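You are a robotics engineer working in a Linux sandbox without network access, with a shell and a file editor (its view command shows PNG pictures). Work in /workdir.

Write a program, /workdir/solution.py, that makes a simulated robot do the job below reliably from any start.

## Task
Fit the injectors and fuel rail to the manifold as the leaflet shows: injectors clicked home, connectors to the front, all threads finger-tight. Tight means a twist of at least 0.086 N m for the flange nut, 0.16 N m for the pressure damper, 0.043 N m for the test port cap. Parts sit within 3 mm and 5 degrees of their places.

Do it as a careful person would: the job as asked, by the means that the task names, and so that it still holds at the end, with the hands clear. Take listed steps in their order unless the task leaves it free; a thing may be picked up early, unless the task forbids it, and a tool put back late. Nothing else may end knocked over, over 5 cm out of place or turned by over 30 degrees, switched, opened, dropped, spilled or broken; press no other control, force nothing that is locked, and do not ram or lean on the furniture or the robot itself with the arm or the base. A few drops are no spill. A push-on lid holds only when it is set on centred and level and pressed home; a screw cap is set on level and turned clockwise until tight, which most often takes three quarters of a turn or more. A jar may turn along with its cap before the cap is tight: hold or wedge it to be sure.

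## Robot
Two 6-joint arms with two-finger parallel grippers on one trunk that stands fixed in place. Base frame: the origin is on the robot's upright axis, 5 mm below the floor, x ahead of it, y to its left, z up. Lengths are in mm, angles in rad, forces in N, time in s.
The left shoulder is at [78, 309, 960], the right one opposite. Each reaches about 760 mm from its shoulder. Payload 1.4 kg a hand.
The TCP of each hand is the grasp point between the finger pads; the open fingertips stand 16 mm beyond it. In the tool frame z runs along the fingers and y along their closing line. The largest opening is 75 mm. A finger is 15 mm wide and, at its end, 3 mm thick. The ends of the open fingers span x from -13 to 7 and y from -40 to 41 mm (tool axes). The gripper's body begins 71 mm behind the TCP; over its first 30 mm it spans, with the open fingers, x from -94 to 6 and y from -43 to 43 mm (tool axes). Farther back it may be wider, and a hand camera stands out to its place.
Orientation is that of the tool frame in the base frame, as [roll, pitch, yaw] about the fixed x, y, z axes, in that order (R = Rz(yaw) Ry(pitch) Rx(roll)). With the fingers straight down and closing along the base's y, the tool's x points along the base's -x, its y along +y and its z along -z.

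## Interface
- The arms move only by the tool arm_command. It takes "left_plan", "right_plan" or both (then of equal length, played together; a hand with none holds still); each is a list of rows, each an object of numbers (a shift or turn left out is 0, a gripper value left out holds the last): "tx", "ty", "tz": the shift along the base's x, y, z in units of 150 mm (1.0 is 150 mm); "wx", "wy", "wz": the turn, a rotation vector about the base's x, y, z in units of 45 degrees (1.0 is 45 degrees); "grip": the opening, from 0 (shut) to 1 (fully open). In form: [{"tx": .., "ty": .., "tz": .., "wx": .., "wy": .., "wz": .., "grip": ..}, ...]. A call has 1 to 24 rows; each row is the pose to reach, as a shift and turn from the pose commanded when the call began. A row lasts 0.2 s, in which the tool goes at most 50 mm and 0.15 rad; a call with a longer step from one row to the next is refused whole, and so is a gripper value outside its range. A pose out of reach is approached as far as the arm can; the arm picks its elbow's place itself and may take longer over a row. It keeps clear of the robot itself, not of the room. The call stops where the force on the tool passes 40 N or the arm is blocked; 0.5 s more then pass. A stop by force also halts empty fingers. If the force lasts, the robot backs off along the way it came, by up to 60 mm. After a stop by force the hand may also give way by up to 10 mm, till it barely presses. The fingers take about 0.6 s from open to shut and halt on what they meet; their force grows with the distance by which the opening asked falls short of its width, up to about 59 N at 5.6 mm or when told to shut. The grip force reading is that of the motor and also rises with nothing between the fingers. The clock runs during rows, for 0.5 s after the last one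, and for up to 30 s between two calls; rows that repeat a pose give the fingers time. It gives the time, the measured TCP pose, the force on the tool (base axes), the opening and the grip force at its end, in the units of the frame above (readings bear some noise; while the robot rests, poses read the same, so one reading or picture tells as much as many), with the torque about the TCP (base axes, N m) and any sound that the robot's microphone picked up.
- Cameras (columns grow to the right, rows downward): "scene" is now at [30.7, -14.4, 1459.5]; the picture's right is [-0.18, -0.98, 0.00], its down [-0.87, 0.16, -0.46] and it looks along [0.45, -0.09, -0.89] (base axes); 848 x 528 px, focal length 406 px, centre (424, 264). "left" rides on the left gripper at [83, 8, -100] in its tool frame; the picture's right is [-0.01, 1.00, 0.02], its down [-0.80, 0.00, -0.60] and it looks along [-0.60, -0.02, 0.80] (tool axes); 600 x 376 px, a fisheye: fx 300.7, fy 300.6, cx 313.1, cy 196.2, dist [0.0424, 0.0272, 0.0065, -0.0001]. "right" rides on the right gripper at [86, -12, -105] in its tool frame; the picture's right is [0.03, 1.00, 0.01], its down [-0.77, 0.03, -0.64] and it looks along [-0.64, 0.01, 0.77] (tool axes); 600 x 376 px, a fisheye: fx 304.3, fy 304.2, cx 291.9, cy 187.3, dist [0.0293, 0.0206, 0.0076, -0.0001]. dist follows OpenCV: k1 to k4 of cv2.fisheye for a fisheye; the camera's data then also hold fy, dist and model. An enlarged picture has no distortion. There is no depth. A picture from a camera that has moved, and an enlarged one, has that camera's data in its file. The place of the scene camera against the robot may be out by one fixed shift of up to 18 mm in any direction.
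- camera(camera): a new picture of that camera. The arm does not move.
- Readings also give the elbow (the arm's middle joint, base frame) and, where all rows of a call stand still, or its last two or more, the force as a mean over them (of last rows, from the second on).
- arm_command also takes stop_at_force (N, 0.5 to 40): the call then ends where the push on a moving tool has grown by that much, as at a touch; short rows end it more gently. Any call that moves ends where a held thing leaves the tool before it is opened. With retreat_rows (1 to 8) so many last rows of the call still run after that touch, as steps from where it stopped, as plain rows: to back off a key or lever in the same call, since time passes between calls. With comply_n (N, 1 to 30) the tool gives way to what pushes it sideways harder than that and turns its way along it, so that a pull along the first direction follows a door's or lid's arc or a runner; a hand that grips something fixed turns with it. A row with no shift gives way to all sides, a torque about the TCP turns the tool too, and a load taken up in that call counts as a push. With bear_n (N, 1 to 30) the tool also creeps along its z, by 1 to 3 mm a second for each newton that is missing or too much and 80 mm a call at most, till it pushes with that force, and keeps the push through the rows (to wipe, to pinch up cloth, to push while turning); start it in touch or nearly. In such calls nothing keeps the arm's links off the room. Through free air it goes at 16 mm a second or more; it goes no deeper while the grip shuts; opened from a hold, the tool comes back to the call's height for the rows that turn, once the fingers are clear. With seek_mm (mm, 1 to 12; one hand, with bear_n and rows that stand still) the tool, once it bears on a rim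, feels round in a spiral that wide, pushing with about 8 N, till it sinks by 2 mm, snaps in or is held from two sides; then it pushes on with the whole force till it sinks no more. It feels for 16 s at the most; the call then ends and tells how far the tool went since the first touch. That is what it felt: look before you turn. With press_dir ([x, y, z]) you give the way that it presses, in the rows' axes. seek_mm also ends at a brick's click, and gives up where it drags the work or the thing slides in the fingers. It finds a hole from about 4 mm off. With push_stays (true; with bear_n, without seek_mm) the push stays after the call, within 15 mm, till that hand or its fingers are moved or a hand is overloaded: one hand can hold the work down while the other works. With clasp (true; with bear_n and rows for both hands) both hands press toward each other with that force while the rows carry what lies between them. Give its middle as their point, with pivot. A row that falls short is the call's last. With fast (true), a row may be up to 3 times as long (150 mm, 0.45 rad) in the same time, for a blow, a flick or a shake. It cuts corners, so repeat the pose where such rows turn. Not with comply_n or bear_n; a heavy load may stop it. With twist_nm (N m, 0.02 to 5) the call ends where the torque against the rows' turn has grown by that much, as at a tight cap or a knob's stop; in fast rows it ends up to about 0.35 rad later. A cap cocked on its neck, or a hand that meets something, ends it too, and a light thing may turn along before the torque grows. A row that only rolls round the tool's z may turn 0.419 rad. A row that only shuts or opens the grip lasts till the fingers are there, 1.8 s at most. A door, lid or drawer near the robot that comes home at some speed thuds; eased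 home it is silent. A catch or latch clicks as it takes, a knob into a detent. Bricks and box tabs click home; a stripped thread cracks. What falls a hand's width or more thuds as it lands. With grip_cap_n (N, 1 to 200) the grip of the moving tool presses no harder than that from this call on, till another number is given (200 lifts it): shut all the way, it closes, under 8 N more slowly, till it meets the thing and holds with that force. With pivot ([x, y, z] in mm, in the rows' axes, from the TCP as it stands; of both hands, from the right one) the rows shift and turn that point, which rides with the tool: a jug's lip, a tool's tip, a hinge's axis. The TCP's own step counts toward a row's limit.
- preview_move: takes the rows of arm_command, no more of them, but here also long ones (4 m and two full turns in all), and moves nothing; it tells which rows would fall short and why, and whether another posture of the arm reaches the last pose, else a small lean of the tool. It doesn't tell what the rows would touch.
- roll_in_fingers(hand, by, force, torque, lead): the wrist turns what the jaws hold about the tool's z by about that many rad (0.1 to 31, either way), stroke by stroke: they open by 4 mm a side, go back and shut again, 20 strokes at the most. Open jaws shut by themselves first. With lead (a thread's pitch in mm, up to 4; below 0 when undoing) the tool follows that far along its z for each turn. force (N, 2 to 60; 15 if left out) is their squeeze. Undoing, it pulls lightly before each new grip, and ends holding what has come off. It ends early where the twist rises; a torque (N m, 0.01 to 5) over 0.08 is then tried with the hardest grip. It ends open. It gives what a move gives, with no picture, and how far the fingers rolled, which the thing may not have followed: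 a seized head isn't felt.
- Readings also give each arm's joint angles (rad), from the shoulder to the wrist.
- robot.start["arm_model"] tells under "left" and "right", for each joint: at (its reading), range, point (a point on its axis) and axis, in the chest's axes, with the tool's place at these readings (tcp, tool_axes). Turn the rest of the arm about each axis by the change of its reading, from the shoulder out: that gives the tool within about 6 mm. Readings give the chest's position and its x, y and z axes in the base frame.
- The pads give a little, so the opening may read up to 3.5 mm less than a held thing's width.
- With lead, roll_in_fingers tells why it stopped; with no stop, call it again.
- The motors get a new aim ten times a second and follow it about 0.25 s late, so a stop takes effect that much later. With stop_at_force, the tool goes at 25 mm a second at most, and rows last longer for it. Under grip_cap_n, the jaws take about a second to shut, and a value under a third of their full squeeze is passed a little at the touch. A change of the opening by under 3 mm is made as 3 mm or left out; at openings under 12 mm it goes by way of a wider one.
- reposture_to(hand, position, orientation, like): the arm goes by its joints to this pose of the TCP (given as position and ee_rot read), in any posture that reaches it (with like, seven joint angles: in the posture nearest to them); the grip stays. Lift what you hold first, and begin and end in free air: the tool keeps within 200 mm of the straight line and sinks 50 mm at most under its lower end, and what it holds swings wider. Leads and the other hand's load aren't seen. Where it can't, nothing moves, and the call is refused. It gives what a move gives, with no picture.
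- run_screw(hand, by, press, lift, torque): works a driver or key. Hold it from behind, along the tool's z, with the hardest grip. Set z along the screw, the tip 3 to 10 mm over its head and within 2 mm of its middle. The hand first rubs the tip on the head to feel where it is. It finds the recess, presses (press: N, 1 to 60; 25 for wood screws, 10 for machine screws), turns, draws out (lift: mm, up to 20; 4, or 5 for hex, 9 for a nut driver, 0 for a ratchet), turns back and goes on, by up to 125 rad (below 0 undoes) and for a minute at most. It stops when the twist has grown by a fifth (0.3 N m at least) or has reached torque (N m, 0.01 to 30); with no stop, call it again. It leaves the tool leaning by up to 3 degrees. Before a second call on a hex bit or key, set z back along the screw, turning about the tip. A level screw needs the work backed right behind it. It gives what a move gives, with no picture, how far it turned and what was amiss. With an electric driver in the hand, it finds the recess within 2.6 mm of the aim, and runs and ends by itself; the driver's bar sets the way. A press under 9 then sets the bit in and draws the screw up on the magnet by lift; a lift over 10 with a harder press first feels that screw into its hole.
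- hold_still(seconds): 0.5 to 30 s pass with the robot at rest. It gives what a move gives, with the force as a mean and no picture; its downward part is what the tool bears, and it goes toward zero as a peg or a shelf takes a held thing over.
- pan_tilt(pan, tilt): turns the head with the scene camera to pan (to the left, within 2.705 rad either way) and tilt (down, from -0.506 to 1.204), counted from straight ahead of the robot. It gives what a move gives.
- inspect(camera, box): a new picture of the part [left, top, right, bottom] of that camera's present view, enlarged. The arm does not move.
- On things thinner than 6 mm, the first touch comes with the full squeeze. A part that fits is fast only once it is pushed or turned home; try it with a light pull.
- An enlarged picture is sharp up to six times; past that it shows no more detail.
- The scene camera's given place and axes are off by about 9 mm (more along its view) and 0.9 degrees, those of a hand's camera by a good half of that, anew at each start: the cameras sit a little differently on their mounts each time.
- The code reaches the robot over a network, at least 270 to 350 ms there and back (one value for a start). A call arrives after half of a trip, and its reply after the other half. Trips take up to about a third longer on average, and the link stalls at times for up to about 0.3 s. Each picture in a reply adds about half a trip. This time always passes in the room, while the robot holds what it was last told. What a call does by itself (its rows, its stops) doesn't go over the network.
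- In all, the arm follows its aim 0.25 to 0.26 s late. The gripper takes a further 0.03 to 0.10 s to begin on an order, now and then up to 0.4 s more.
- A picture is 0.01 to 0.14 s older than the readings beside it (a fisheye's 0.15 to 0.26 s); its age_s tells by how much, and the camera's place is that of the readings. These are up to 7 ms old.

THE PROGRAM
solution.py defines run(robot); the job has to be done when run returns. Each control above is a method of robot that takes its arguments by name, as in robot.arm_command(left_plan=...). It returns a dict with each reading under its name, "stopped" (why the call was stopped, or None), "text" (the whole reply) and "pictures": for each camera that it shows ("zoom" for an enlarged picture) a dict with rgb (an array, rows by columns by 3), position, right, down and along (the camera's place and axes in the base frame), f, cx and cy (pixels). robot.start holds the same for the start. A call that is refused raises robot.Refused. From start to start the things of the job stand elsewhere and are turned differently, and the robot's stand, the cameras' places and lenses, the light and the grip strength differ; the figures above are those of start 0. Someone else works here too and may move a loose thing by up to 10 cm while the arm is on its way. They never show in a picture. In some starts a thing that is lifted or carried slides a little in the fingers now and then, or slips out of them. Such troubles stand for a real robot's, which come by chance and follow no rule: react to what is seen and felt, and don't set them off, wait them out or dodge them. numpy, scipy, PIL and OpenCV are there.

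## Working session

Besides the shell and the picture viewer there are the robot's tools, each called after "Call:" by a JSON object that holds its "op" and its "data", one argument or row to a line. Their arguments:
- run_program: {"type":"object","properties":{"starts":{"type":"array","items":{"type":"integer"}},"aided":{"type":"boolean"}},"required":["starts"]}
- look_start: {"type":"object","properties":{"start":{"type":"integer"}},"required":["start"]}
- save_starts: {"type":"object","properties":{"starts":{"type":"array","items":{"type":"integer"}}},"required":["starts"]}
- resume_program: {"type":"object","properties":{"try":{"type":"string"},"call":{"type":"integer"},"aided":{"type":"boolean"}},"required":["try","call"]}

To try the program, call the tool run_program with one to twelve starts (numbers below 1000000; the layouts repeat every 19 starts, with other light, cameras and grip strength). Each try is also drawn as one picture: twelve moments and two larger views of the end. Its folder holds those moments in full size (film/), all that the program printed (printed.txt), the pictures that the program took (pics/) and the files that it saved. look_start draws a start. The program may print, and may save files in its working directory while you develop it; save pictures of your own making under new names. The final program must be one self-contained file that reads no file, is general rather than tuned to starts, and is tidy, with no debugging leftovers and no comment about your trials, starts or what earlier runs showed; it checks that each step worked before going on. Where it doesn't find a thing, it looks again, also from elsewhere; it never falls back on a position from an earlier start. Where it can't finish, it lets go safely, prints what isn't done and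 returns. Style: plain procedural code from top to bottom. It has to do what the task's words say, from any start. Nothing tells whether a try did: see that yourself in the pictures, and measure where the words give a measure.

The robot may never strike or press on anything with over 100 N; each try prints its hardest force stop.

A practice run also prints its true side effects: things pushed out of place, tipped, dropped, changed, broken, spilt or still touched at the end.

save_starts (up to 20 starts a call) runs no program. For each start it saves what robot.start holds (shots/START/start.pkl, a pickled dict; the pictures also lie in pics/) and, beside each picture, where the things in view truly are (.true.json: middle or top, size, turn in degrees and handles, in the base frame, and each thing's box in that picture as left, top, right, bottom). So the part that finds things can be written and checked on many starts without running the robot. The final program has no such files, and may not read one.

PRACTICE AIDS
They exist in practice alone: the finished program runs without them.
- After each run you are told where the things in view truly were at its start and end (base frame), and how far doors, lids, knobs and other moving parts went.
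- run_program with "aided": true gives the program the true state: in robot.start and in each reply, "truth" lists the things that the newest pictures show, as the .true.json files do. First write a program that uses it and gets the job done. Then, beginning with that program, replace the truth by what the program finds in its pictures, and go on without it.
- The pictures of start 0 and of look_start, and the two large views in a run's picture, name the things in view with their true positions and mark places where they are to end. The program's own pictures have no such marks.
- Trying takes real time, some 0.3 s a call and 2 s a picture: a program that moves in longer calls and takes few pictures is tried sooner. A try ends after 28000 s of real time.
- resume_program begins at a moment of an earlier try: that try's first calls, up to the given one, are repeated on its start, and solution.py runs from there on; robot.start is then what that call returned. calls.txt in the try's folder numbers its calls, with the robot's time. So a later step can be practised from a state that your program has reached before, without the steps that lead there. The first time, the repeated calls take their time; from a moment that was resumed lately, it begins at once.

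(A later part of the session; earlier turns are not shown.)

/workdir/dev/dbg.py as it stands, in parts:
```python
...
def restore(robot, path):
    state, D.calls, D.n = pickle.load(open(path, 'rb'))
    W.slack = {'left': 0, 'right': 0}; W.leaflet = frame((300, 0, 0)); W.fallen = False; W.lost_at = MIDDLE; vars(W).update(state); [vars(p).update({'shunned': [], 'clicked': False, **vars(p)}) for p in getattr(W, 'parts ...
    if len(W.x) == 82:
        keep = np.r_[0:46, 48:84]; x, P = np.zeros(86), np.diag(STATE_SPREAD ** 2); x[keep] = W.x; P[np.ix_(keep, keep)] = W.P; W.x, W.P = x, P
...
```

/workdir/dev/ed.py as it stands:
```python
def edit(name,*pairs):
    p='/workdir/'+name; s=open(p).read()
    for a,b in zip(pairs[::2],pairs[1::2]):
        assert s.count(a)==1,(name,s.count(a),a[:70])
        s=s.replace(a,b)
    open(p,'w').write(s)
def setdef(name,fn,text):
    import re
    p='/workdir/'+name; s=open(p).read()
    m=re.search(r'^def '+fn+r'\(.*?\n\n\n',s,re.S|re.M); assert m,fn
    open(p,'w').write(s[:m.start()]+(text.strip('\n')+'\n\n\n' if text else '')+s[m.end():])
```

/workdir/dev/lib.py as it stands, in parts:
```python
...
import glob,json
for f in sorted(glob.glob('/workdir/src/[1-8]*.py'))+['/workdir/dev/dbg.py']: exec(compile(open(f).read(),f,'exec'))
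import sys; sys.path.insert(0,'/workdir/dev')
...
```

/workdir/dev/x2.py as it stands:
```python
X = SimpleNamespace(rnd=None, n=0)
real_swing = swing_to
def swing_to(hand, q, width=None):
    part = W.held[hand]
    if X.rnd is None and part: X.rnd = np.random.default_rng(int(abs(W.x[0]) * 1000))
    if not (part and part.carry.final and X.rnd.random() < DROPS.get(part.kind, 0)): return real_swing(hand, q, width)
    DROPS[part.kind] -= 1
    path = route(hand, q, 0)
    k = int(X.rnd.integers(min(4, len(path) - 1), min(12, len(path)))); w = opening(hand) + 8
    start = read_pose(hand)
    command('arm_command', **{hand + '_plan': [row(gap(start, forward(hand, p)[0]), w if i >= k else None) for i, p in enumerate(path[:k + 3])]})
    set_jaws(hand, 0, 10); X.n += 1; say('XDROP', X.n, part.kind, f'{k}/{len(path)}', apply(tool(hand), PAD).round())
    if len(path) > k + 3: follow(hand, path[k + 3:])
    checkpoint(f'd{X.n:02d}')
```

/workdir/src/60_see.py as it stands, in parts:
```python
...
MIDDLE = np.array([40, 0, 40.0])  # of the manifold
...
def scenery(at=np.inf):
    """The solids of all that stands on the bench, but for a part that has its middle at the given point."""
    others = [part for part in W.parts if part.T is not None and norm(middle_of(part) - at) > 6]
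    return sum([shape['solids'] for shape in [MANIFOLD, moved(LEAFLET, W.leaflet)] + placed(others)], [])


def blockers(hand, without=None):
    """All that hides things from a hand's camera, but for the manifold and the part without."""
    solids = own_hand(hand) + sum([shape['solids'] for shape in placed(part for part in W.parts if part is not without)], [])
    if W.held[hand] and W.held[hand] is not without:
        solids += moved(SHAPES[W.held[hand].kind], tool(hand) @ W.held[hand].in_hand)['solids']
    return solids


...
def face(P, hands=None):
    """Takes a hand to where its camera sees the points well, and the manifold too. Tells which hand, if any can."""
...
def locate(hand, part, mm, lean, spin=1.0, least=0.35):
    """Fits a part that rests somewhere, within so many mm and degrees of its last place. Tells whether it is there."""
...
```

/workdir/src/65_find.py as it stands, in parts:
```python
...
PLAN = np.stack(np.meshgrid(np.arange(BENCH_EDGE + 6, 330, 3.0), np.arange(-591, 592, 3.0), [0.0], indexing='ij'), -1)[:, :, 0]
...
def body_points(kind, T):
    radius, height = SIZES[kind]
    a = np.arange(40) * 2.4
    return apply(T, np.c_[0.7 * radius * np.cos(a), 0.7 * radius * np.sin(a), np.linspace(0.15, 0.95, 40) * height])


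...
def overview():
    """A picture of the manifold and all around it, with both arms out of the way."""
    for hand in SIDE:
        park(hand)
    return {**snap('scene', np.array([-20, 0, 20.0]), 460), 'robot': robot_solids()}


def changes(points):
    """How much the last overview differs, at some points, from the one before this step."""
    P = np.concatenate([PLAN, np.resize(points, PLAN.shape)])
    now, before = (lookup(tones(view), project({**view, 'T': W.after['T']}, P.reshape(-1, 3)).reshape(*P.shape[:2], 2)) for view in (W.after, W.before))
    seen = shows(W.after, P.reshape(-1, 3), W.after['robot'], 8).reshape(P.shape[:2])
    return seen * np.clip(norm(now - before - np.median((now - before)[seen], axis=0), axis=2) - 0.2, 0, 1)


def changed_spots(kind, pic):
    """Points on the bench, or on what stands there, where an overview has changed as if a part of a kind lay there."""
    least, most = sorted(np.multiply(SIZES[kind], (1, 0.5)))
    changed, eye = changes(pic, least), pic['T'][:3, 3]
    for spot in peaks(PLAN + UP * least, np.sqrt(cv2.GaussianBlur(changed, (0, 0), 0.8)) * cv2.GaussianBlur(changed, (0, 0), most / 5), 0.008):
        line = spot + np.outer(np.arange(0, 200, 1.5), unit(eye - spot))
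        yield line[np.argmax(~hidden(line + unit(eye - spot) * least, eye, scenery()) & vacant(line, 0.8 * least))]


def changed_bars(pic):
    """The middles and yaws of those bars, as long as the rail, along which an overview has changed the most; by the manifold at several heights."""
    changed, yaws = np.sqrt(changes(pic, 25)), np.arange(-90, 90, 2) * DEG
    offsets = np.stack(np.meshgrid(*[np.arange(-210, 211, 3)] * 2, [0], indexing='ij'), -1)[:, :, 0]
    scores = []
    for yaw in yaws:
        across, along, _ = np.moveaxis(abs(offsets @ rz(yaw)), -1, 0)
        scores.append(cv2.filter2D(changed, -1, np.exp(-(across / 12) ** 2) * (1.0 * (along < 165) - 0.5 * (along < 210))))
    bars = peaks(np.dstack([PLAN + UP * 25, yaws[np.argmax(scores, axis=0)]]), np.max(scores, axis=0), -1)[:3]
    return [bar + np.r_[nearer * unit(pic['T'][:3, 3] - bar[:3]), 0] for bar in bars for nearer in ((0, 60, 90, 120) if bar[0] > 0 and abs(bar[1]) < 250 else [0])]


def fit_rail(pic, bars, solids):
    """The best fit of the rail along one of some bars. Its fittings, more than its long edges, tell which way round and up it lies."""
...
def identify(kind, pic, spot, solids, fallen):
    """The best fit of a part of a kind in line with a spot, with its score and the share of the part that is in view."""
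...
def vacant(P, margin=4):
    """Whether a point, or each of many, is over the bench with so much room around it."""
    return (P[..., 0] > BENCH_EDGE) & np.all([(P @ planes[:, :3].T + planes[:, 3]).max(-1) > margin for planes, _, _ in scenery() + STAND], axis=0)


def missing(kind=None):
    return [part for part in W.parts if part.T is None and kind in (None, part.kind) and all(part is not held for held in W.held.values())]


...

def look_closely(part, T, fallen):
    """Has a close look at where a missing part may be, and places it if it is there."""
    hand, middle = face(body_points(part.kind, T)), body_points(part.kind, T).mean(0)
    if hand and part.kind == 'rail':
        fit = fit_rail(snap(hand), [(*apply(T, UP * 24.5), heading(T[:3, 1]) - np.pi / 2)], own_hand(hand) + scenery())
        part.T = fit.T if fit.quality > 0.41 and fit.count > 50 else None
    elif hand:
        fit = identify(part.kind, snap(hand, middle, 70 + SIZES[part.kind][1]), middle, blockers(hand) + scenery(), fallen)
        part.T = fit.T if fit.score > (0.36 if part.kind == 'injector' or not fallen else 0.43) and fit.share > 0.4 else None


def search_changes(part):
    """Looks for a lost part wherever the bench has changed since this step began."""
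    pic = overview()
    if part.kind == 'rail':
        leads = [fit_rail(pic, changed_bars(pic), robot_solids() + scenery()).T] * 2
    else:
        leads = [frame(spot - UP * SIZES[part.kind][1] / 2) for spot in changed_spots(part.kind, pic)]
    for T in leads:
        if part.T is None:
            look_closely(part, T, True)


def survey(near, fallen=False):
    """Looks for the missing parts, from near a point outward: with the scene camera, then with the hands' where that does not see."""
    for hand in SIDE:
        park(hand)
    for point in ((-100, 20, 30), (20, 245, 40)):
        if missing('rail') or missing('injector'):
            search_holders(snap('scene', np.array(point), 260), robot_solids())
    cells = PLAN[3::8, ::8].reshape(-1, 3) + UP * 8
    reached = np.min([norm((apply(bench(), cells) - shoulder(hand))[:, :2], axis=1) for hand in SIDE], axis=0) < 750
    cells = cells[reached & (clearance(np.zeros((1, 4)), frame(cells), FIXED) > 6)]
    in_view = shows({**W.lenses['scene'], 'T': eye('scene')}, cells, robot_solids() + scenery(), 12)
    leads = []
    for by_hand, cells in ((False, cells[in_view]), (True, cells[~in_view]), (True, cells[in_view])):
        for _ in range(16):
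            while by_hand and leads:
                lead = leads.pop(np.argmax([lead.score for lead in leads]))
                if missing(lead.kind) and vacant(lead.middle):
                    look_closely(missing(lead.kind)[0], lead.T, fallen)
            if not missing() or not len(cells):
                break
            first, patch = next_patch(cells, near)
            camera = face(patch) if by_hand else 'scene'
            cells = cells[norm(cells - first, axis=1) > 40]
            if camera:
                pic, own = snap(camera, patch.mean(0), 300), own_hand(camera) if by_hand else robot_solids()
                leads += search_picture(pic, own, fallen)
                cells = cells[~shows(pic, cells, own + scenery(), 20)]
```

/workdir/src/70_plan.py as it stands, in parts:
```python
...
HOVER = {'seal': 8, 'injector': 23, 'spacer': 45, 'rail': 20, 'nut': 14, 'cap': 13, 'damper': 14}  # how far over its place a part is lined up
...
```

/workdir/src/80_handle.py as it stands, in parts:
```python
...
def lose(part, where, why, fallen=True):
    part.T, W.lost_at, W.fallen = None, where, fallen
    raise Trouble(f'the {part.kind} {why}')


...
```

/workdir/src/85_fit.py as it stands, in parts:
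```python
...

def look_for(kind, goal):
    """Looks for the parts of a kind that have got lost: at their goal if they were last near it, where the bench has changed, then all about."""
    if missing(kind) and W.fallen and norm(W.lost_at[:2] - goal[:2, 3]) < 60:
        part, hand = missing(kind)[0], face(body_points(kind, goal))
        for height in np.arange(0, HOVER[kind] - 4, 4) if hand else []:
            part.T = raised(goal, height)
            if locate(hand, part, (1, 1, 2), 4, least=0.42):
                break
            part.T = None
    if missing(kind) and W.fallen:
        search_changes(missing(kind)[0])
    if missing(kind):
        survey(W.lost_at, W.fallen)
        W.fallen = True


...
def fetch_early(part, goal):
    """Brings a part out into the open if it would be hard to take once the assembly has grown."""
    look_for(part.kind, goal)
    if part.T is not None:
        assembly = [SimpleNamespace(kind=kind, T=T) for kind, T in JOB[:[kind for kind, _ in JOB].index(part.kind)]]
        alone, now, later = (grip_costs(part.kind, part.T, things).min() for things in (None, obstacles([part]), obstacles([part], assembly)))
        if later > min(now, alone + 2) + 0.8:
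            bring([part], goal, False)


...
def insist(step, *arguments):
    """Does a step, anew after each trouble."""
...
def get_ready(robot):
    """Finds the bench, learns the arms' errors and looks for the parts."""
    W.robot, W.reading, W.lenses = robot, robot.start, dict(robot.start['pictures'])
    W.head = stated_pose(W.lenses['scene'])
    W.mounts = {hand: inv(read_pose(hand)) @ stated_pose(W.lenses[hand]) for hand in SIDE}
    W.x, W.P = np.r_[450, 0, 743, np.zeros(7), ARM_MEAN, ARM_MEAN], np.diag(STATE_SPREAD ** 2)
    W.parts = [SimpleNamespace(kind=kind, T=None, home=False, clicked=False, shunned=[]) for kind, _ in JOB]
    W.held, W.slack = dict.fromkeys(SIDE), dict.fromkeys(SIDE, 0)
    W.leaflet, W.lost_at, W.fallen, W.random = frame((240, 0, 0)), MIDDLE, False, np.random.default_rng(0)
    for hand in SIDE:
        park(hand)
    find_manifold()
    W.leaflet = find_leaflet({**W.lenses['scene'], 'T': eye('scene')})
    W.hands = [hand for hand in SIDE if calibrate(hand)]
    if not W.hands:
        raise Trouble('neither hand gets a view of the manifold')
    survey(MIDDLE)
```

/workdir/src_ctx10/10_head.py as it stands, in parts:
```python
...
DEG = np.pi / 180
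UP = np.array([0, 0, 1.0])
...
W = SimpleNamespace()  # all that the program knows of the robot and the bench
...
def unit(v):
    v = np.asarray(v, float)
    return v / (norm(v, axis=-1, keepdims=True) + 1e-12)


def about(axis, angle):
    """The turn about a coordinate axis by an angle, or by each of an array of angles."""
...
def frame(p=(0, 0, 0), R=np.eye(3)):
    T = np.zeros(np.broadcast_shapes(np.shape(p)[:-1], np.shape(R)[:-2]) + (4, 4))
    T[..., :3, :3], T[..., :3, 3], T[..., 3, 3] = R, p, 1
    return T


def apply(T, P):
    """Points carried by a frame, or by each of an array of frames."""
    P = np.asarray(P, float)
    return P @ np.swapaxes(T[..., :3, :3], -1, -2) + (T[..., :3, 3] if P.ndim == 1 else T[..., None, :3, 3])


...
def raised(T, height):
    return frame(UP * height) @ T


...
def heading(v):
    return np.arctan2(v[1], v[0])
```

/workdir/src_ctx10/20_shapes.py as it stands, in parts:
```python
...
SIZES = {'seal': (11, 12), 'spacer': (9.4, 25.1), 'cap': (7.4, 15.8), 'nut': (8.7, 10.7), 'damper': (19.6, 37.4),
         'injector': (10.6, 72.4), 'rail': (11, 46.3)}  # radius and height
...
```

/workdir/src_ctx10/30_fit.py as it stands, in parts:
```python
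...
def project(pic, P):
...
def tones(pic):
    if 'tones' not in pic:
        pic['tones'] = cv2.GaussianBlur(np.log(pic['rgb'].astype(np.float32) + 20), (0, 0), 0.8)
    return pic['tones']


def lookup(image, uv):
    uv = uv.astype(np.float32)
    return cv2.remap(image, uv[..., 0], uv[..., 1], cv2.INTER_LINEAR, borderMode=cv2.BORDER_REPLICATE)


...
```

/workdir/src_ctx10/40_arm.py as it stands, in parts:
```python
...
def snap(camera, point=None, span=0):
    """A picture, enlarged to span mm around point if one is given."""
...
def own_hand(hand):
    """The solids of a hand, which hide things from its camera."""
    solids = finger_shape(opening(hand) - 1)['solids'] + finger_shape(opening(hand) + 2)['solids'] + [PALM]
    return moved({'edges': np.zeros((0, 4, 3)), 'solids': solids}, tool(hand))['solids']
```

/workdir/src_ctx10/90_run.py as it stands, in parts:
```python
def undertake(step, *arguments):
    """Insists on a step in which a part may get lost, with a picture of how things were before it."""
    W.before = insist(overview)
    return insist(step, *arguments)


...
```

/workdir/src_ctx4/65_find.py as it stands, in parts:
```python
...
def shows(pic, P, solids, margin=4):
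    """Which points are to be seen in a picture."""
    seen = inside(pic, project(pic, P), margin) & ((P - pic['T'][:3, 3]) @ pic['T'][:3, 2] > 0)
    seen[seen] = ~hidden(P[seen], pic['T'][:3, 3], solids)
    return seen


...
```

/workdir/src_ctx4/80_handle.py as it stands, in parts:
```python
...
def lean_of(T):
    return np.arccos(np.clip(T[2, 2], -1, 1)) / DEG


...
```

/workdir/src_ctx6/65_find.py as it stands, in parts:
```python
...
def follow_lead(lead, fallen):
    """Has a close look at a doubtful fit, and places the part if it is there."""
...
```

```bash
cd /workdir; python - <<'E'
exec(open('/workdir/dev/ed.py').read())
F='src/65_find.py'
setdef(F,'changes','''def changes(P):
    """How much the last overview differs, at a grid of points, from the one before a part got lost."""
    now, before = (lookup(tones(view), project({**view, 'T': W.after['T']}, P.reshape(-1, 3)).reshape(*P.shape[:2], 2)) - np.median(tones(view))
                   for view in (W.after, W.before))
    return shows(W.after, P.reshape(-1, 3), W.after['robot'], 8).reshape(P.shape[:2]) * np.clip(norm(now - before, axis=2) - 0.2, 0, 1)


def as_before(P):
    """Whether the overviews show that nothing has come to lie at some points."""
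    seen = shows(W.after, P, W.after['robot'] + scenery(), 8)
    return seen.mean() > 0.6 and changes(P[seen][None]).max() < 0.05
''')
edit(F,'''def changed_spots(kind, pic):
    """Points on the bench, or on what stands there, where an overview has changed''','''def changed_spots(kind):
    """Points on the bench, or on what stands there, where the overview has changed''',
"    changed, eye = changes(pic, least), pic['T'][:3, 3]\n","    changed, eye = changes(PLAN + UP * least), W.after['T'][:3, 3]\n",
"def changed_bars(pic):","def changed_bars():","along which an overview has changed","along which the overview has changed",
"    changed, yaws = np.sqrt(changes(pic, 25)), np.arange(-90, 90, 2) * DEG\n","    changed, yaws, eye = np.sqrt(changes(PLAN + UP * 25)), np.arange(-90, 90, 2) * DEG, W.after['T'][:3, 3]\n",
"nearer * unit(pic['T'][:3, 3] - bar[:3])","nearer * unit(eye - bar[:3])")
setdef(F,'look_closely','''def close_fit(kind, T, fallen):
    """The score and the pose of the best fit of a part of a kind, in a close look at where it may be."""
    hand, middle = face(body_points(kind, T)), body_points(kind, T).mean(0)
    if not hand:
        return 0, T
    if kind == 'rail':
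        fit = fit_rail(snap(hand), [(*apply(T, UP * 24.5), heading(T[:3, 1]) - np.pi / 2)], own_hand(hand) + scenery())
        return (fit.quality - 0.05) * (fit.count > 50), fit.T
    fit = identify(kind, snap(hand, middle, 70 + SIZES[kind][1]), middle, blockers(hand) + scenery(), fallen)
    return fit.score * (fit.share > 0.4), fit.T


def look_closely(part, leads, fallen=True, least=0.36):
    """Has close looks at the poses where a missing part may be, and places it if it is at one of them."""
    best = least, None
    for T in leads:
        if best[0] < 0.47:
            best = max(best, close_fit(part.kind, T, fallen), key=lambda entry: entry[0])
    part.T = best[1]
''')
setdef(F,'search_changes','''def search_changes(part):
    """Looks for a lost part wherever the bench has changed."""
    W.after = overview()
    if part.kind == 'rail':
        leads = [fit_rail(W.after, changed_bars(), W.after['robot'] + scenery()).T]
    else:
        leads = [frame(spot - UP * SIZES[part.kind][1] / 2) for spot in changed_spots(part.kind)]
    look_closely(part, leads[:1] + leads)
''')
edit(F,'''                if missing(lead.kind) and vacant(lead.middle):
                    look_closely(missing(lead.kind)[0], lead.T, fallen)
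''','''                doubtful = fallen and lead.kind != 'injector' and norm((lead.middle - near)[:2]) > 30
                if missing(lead.kind) and vacant(lead.middle) and not (doubtful and lean_of(lead.T) > 8 and as_before(body_points(lead.kind, lead.T))):
                    look_closely(missing(lead.kind)[0], [lead.T], fallen, 0.43 if doubtful else 0.36)
''')
edit('src/80_handle.py',"    look_closely(part, T, True)\n","    look_closely(part, [T, T])\n")
edit('src/90_run.py',"    W.before = insist(overview)\n","    if W.before is None or not missing():\n        W.before = insist(overview)\n")
edit('src/85_fit.py',"    W.leaflet, W.lost_at, W.fallen, W.random = frame((240, 0, 0)), MIDDLE, False, np.random.default_rng(0)\n","    W.leaflet, W.lost_at, W.fallen, W.before, W.random = frame((240, 0, 0)), MIDDLE, False, None, np.random.default_rng(0)\n")
E
grep -h "identify" runs/05[0-3]*/log.txt | awk '{split($5,a,"="); k=$3; b=int(a[2]*20)/20; n[k" "b]++} END {for (x in n) print x, n[x]}' | sort | awk '{if ($1!=p) printf "\n%s:", $1; p=$1; printf " %s:%s", $2, $3}'
```

```text
cap: 0.3:2 0.35:3 0.45:7 0.5:5 0.55:19 0.6:17 0.65:35 0.7:8 0.75:2
damper: 0.3:16 0.35:17 0.4:13 0.45:16 0.5:20 0.55:16 0.6:28 0.65:26 0.7:9 0.75:1 0.8:1
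injector: 0.3:24 0.35:30 0.4:30 0.45:32 0.5:11 0.55:6
nut: 0.3:52 0.35:25 0.4:13 0.45:28 0.5:40 0.55:34 0.6:17 0.65:4 0.85:1
seal: 0.5:2 0.55:10 0.6:42 0.65:80 0.7:24 0.75:1
spacer: 0.3:4 0.35:9 0.4:12 0.45:10 0.5:20 0.55:34 0.6:28 0.65:17 0.7:5
```

```bash
cd /workdir; python - <<'E'
exec(open('/workdir/dev/ed.py').read())
F='src/65_find.py'
edit(F,'''                doubtful = fallen and lead.kind != 'injector' and norm((lead.middle - near)[:2]) > 30
                if missing(lead.kind) and vacant(lead.middle) and not (doubtful and lean_of(lead.T) > 8 and as_before(body_points(lead.kind, lead.T))):
                    look_closely(missing(lead.kind)[0], [lead.T], fallen, 0.43 if doubtful else 0.36)
''','''                if missing(lead.kind) and vacant(lead.middle):
                    follow_lead(missing(lead.kind)[0], lead, fallen)
''','''def survey(near, fallen=False):''','''def follow_lead(part, lead, fallen):
    """Has a close look at a fit; but a part that has fallen, away from its last place, cannot be where nothing has changed."""
    strayed = fallen and part.last_place is not None and norm(lead.middle - part.last_place) > 30
    if not (strayed and lean_of(lead.T) > 8 and as_before(body_points(part.kind, lead.T))):
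        look_closely(part, [lead.T], fallen, 0.43 if fallen and part.kind != 'injector' else 0.36)


def survey(near, fallen=False):''')
edit('src/80_handle.py',"    part.T, W.lost_at, W.fallen = None, where, fallen\n","    part.T, part.last_place, W.lost_at, W.fallen = None, where, where, fallen\n")
edit('src/85_fit.py',"T=None, home=False","T=None, last_place=None, home=False")
edit('dev/dbg.py',"{'shunned': [], ","{'shunned': [], 'last_place': None, ")
E
grep -n "lost_at\|W.fallen" src/*.py | cut -c1-170
```

```text
src/80_handle.py:4:    part.T, part.last_place, W.lost_at, W.fallen = None, where, where, fallen
src/85_fit.py:33:    if missing(kind) and W.fallen and norm(W.lost_at[:2] - goal[:2, 3]) < 60:
src/85_fit.py:40:    if missing(kind) and W.fallen:
src/85_fit.py:43:        survey(W.lost_at, W.fallen)
src/85_fit.py:44:        W.fallen = True
src/85_fit.py:156:    W.leaflet, W.lost_at, W.fallen, W.before, W.random = frame((240, 0, 0)), MIDDLE, False, None, np.random.default_rng(0)
```

```bash
cd /workdir; python - <<'E'
exec(open('/workdir/dev/ed.py').read())
edit('src/80_handle.py',"    part.T, part.last_place, W.lost_at, W.fallen = None, where, where, fallen\n","    part.T, part.lost_at, part.fallen = None, where, fallen\n")
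setdef('src/85_fit.py','look_for','''def look_for(part, goal):
    """Looks for a missing part: at its goal if it got lost near it, where the bench has changed, then all about."""
    if part.fallen and part.lost_at is not None:
        hand = norm(part.lost_at[:2] - goal[:2, 3]) < 60 and face(body_points(part.kind, goal))
        for height in np.arange(0, HOVER[part.kind] - 4, 4) if hand else []:
            part.T = raised(goal, height)
            if locate(hand, part, (1, 1, 2), 4, least=0.42):
                return
        part.T = None
        search_changes(part)
    if part.T is None:
        survey(MIDDLE if part.lost_at is None else part.lost_at, part.fallen)
        part.fallen = True
''')
edit('src/85_fit.py',"    look_for(kind, goal)\n","    for part in missing(kind):\n        if part.T is None:\n            look_for(part, goal)\n",
"    look_for(part.kind, goal)\n","    if part.T is None:\n        look_for(part, goal)\n",
"T=None, last_place=None, home=False","T=None, lost_at=None, fallen=False, home=False",
"    W.leaflet, W.lost_at, W.fallen, W.before, W.random = frame((240, 0, 0)), MIDDLE, False, None, np.random.default_rng(0)\n","    W.leaflet, W.before, W.after, W.random = frame((240, 0, 0)), None, None, np.random.default_rng(0)\n")
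edit('src/65_find.py',"    strayed = fallen and part.last_place is not None and norm(lead.middle - part.last_place) > 30\n","    strayed = W.after and part.lost_at is not None and norm(lead.middle - part.lost_at) > 30\n")
edit('src/90_run.py',"        W.before = insist(overview)\n","        W.before, W.after = insist(overview), None\n")
edit('dev/dbg.py',"'last_place': None, ","'lost_at': None, 'fallen': False, ","W.fallen = False; W.lost_at = MIDDLE;","W.before = W.after = None;")
E
python - <<'E'
exec(open('/workdir/dev/ed.py').read())
edit('dev/x2.py',"k = int(X.rnd.integers(min(4, len(path) - 1), min(12, len(path))))","k = int(X.rnd.integers(min(3, len(path) - 1), min(14, len(path))))")
E
./mk.sh "DEADLINE=5400" "DROPS={'seal':0.35,'injector':0.35,'spacer':0.5}" "MOST_TROUBLES=20" "LAST=10" dev/x2.py
```

```text
2301 solution.py
```

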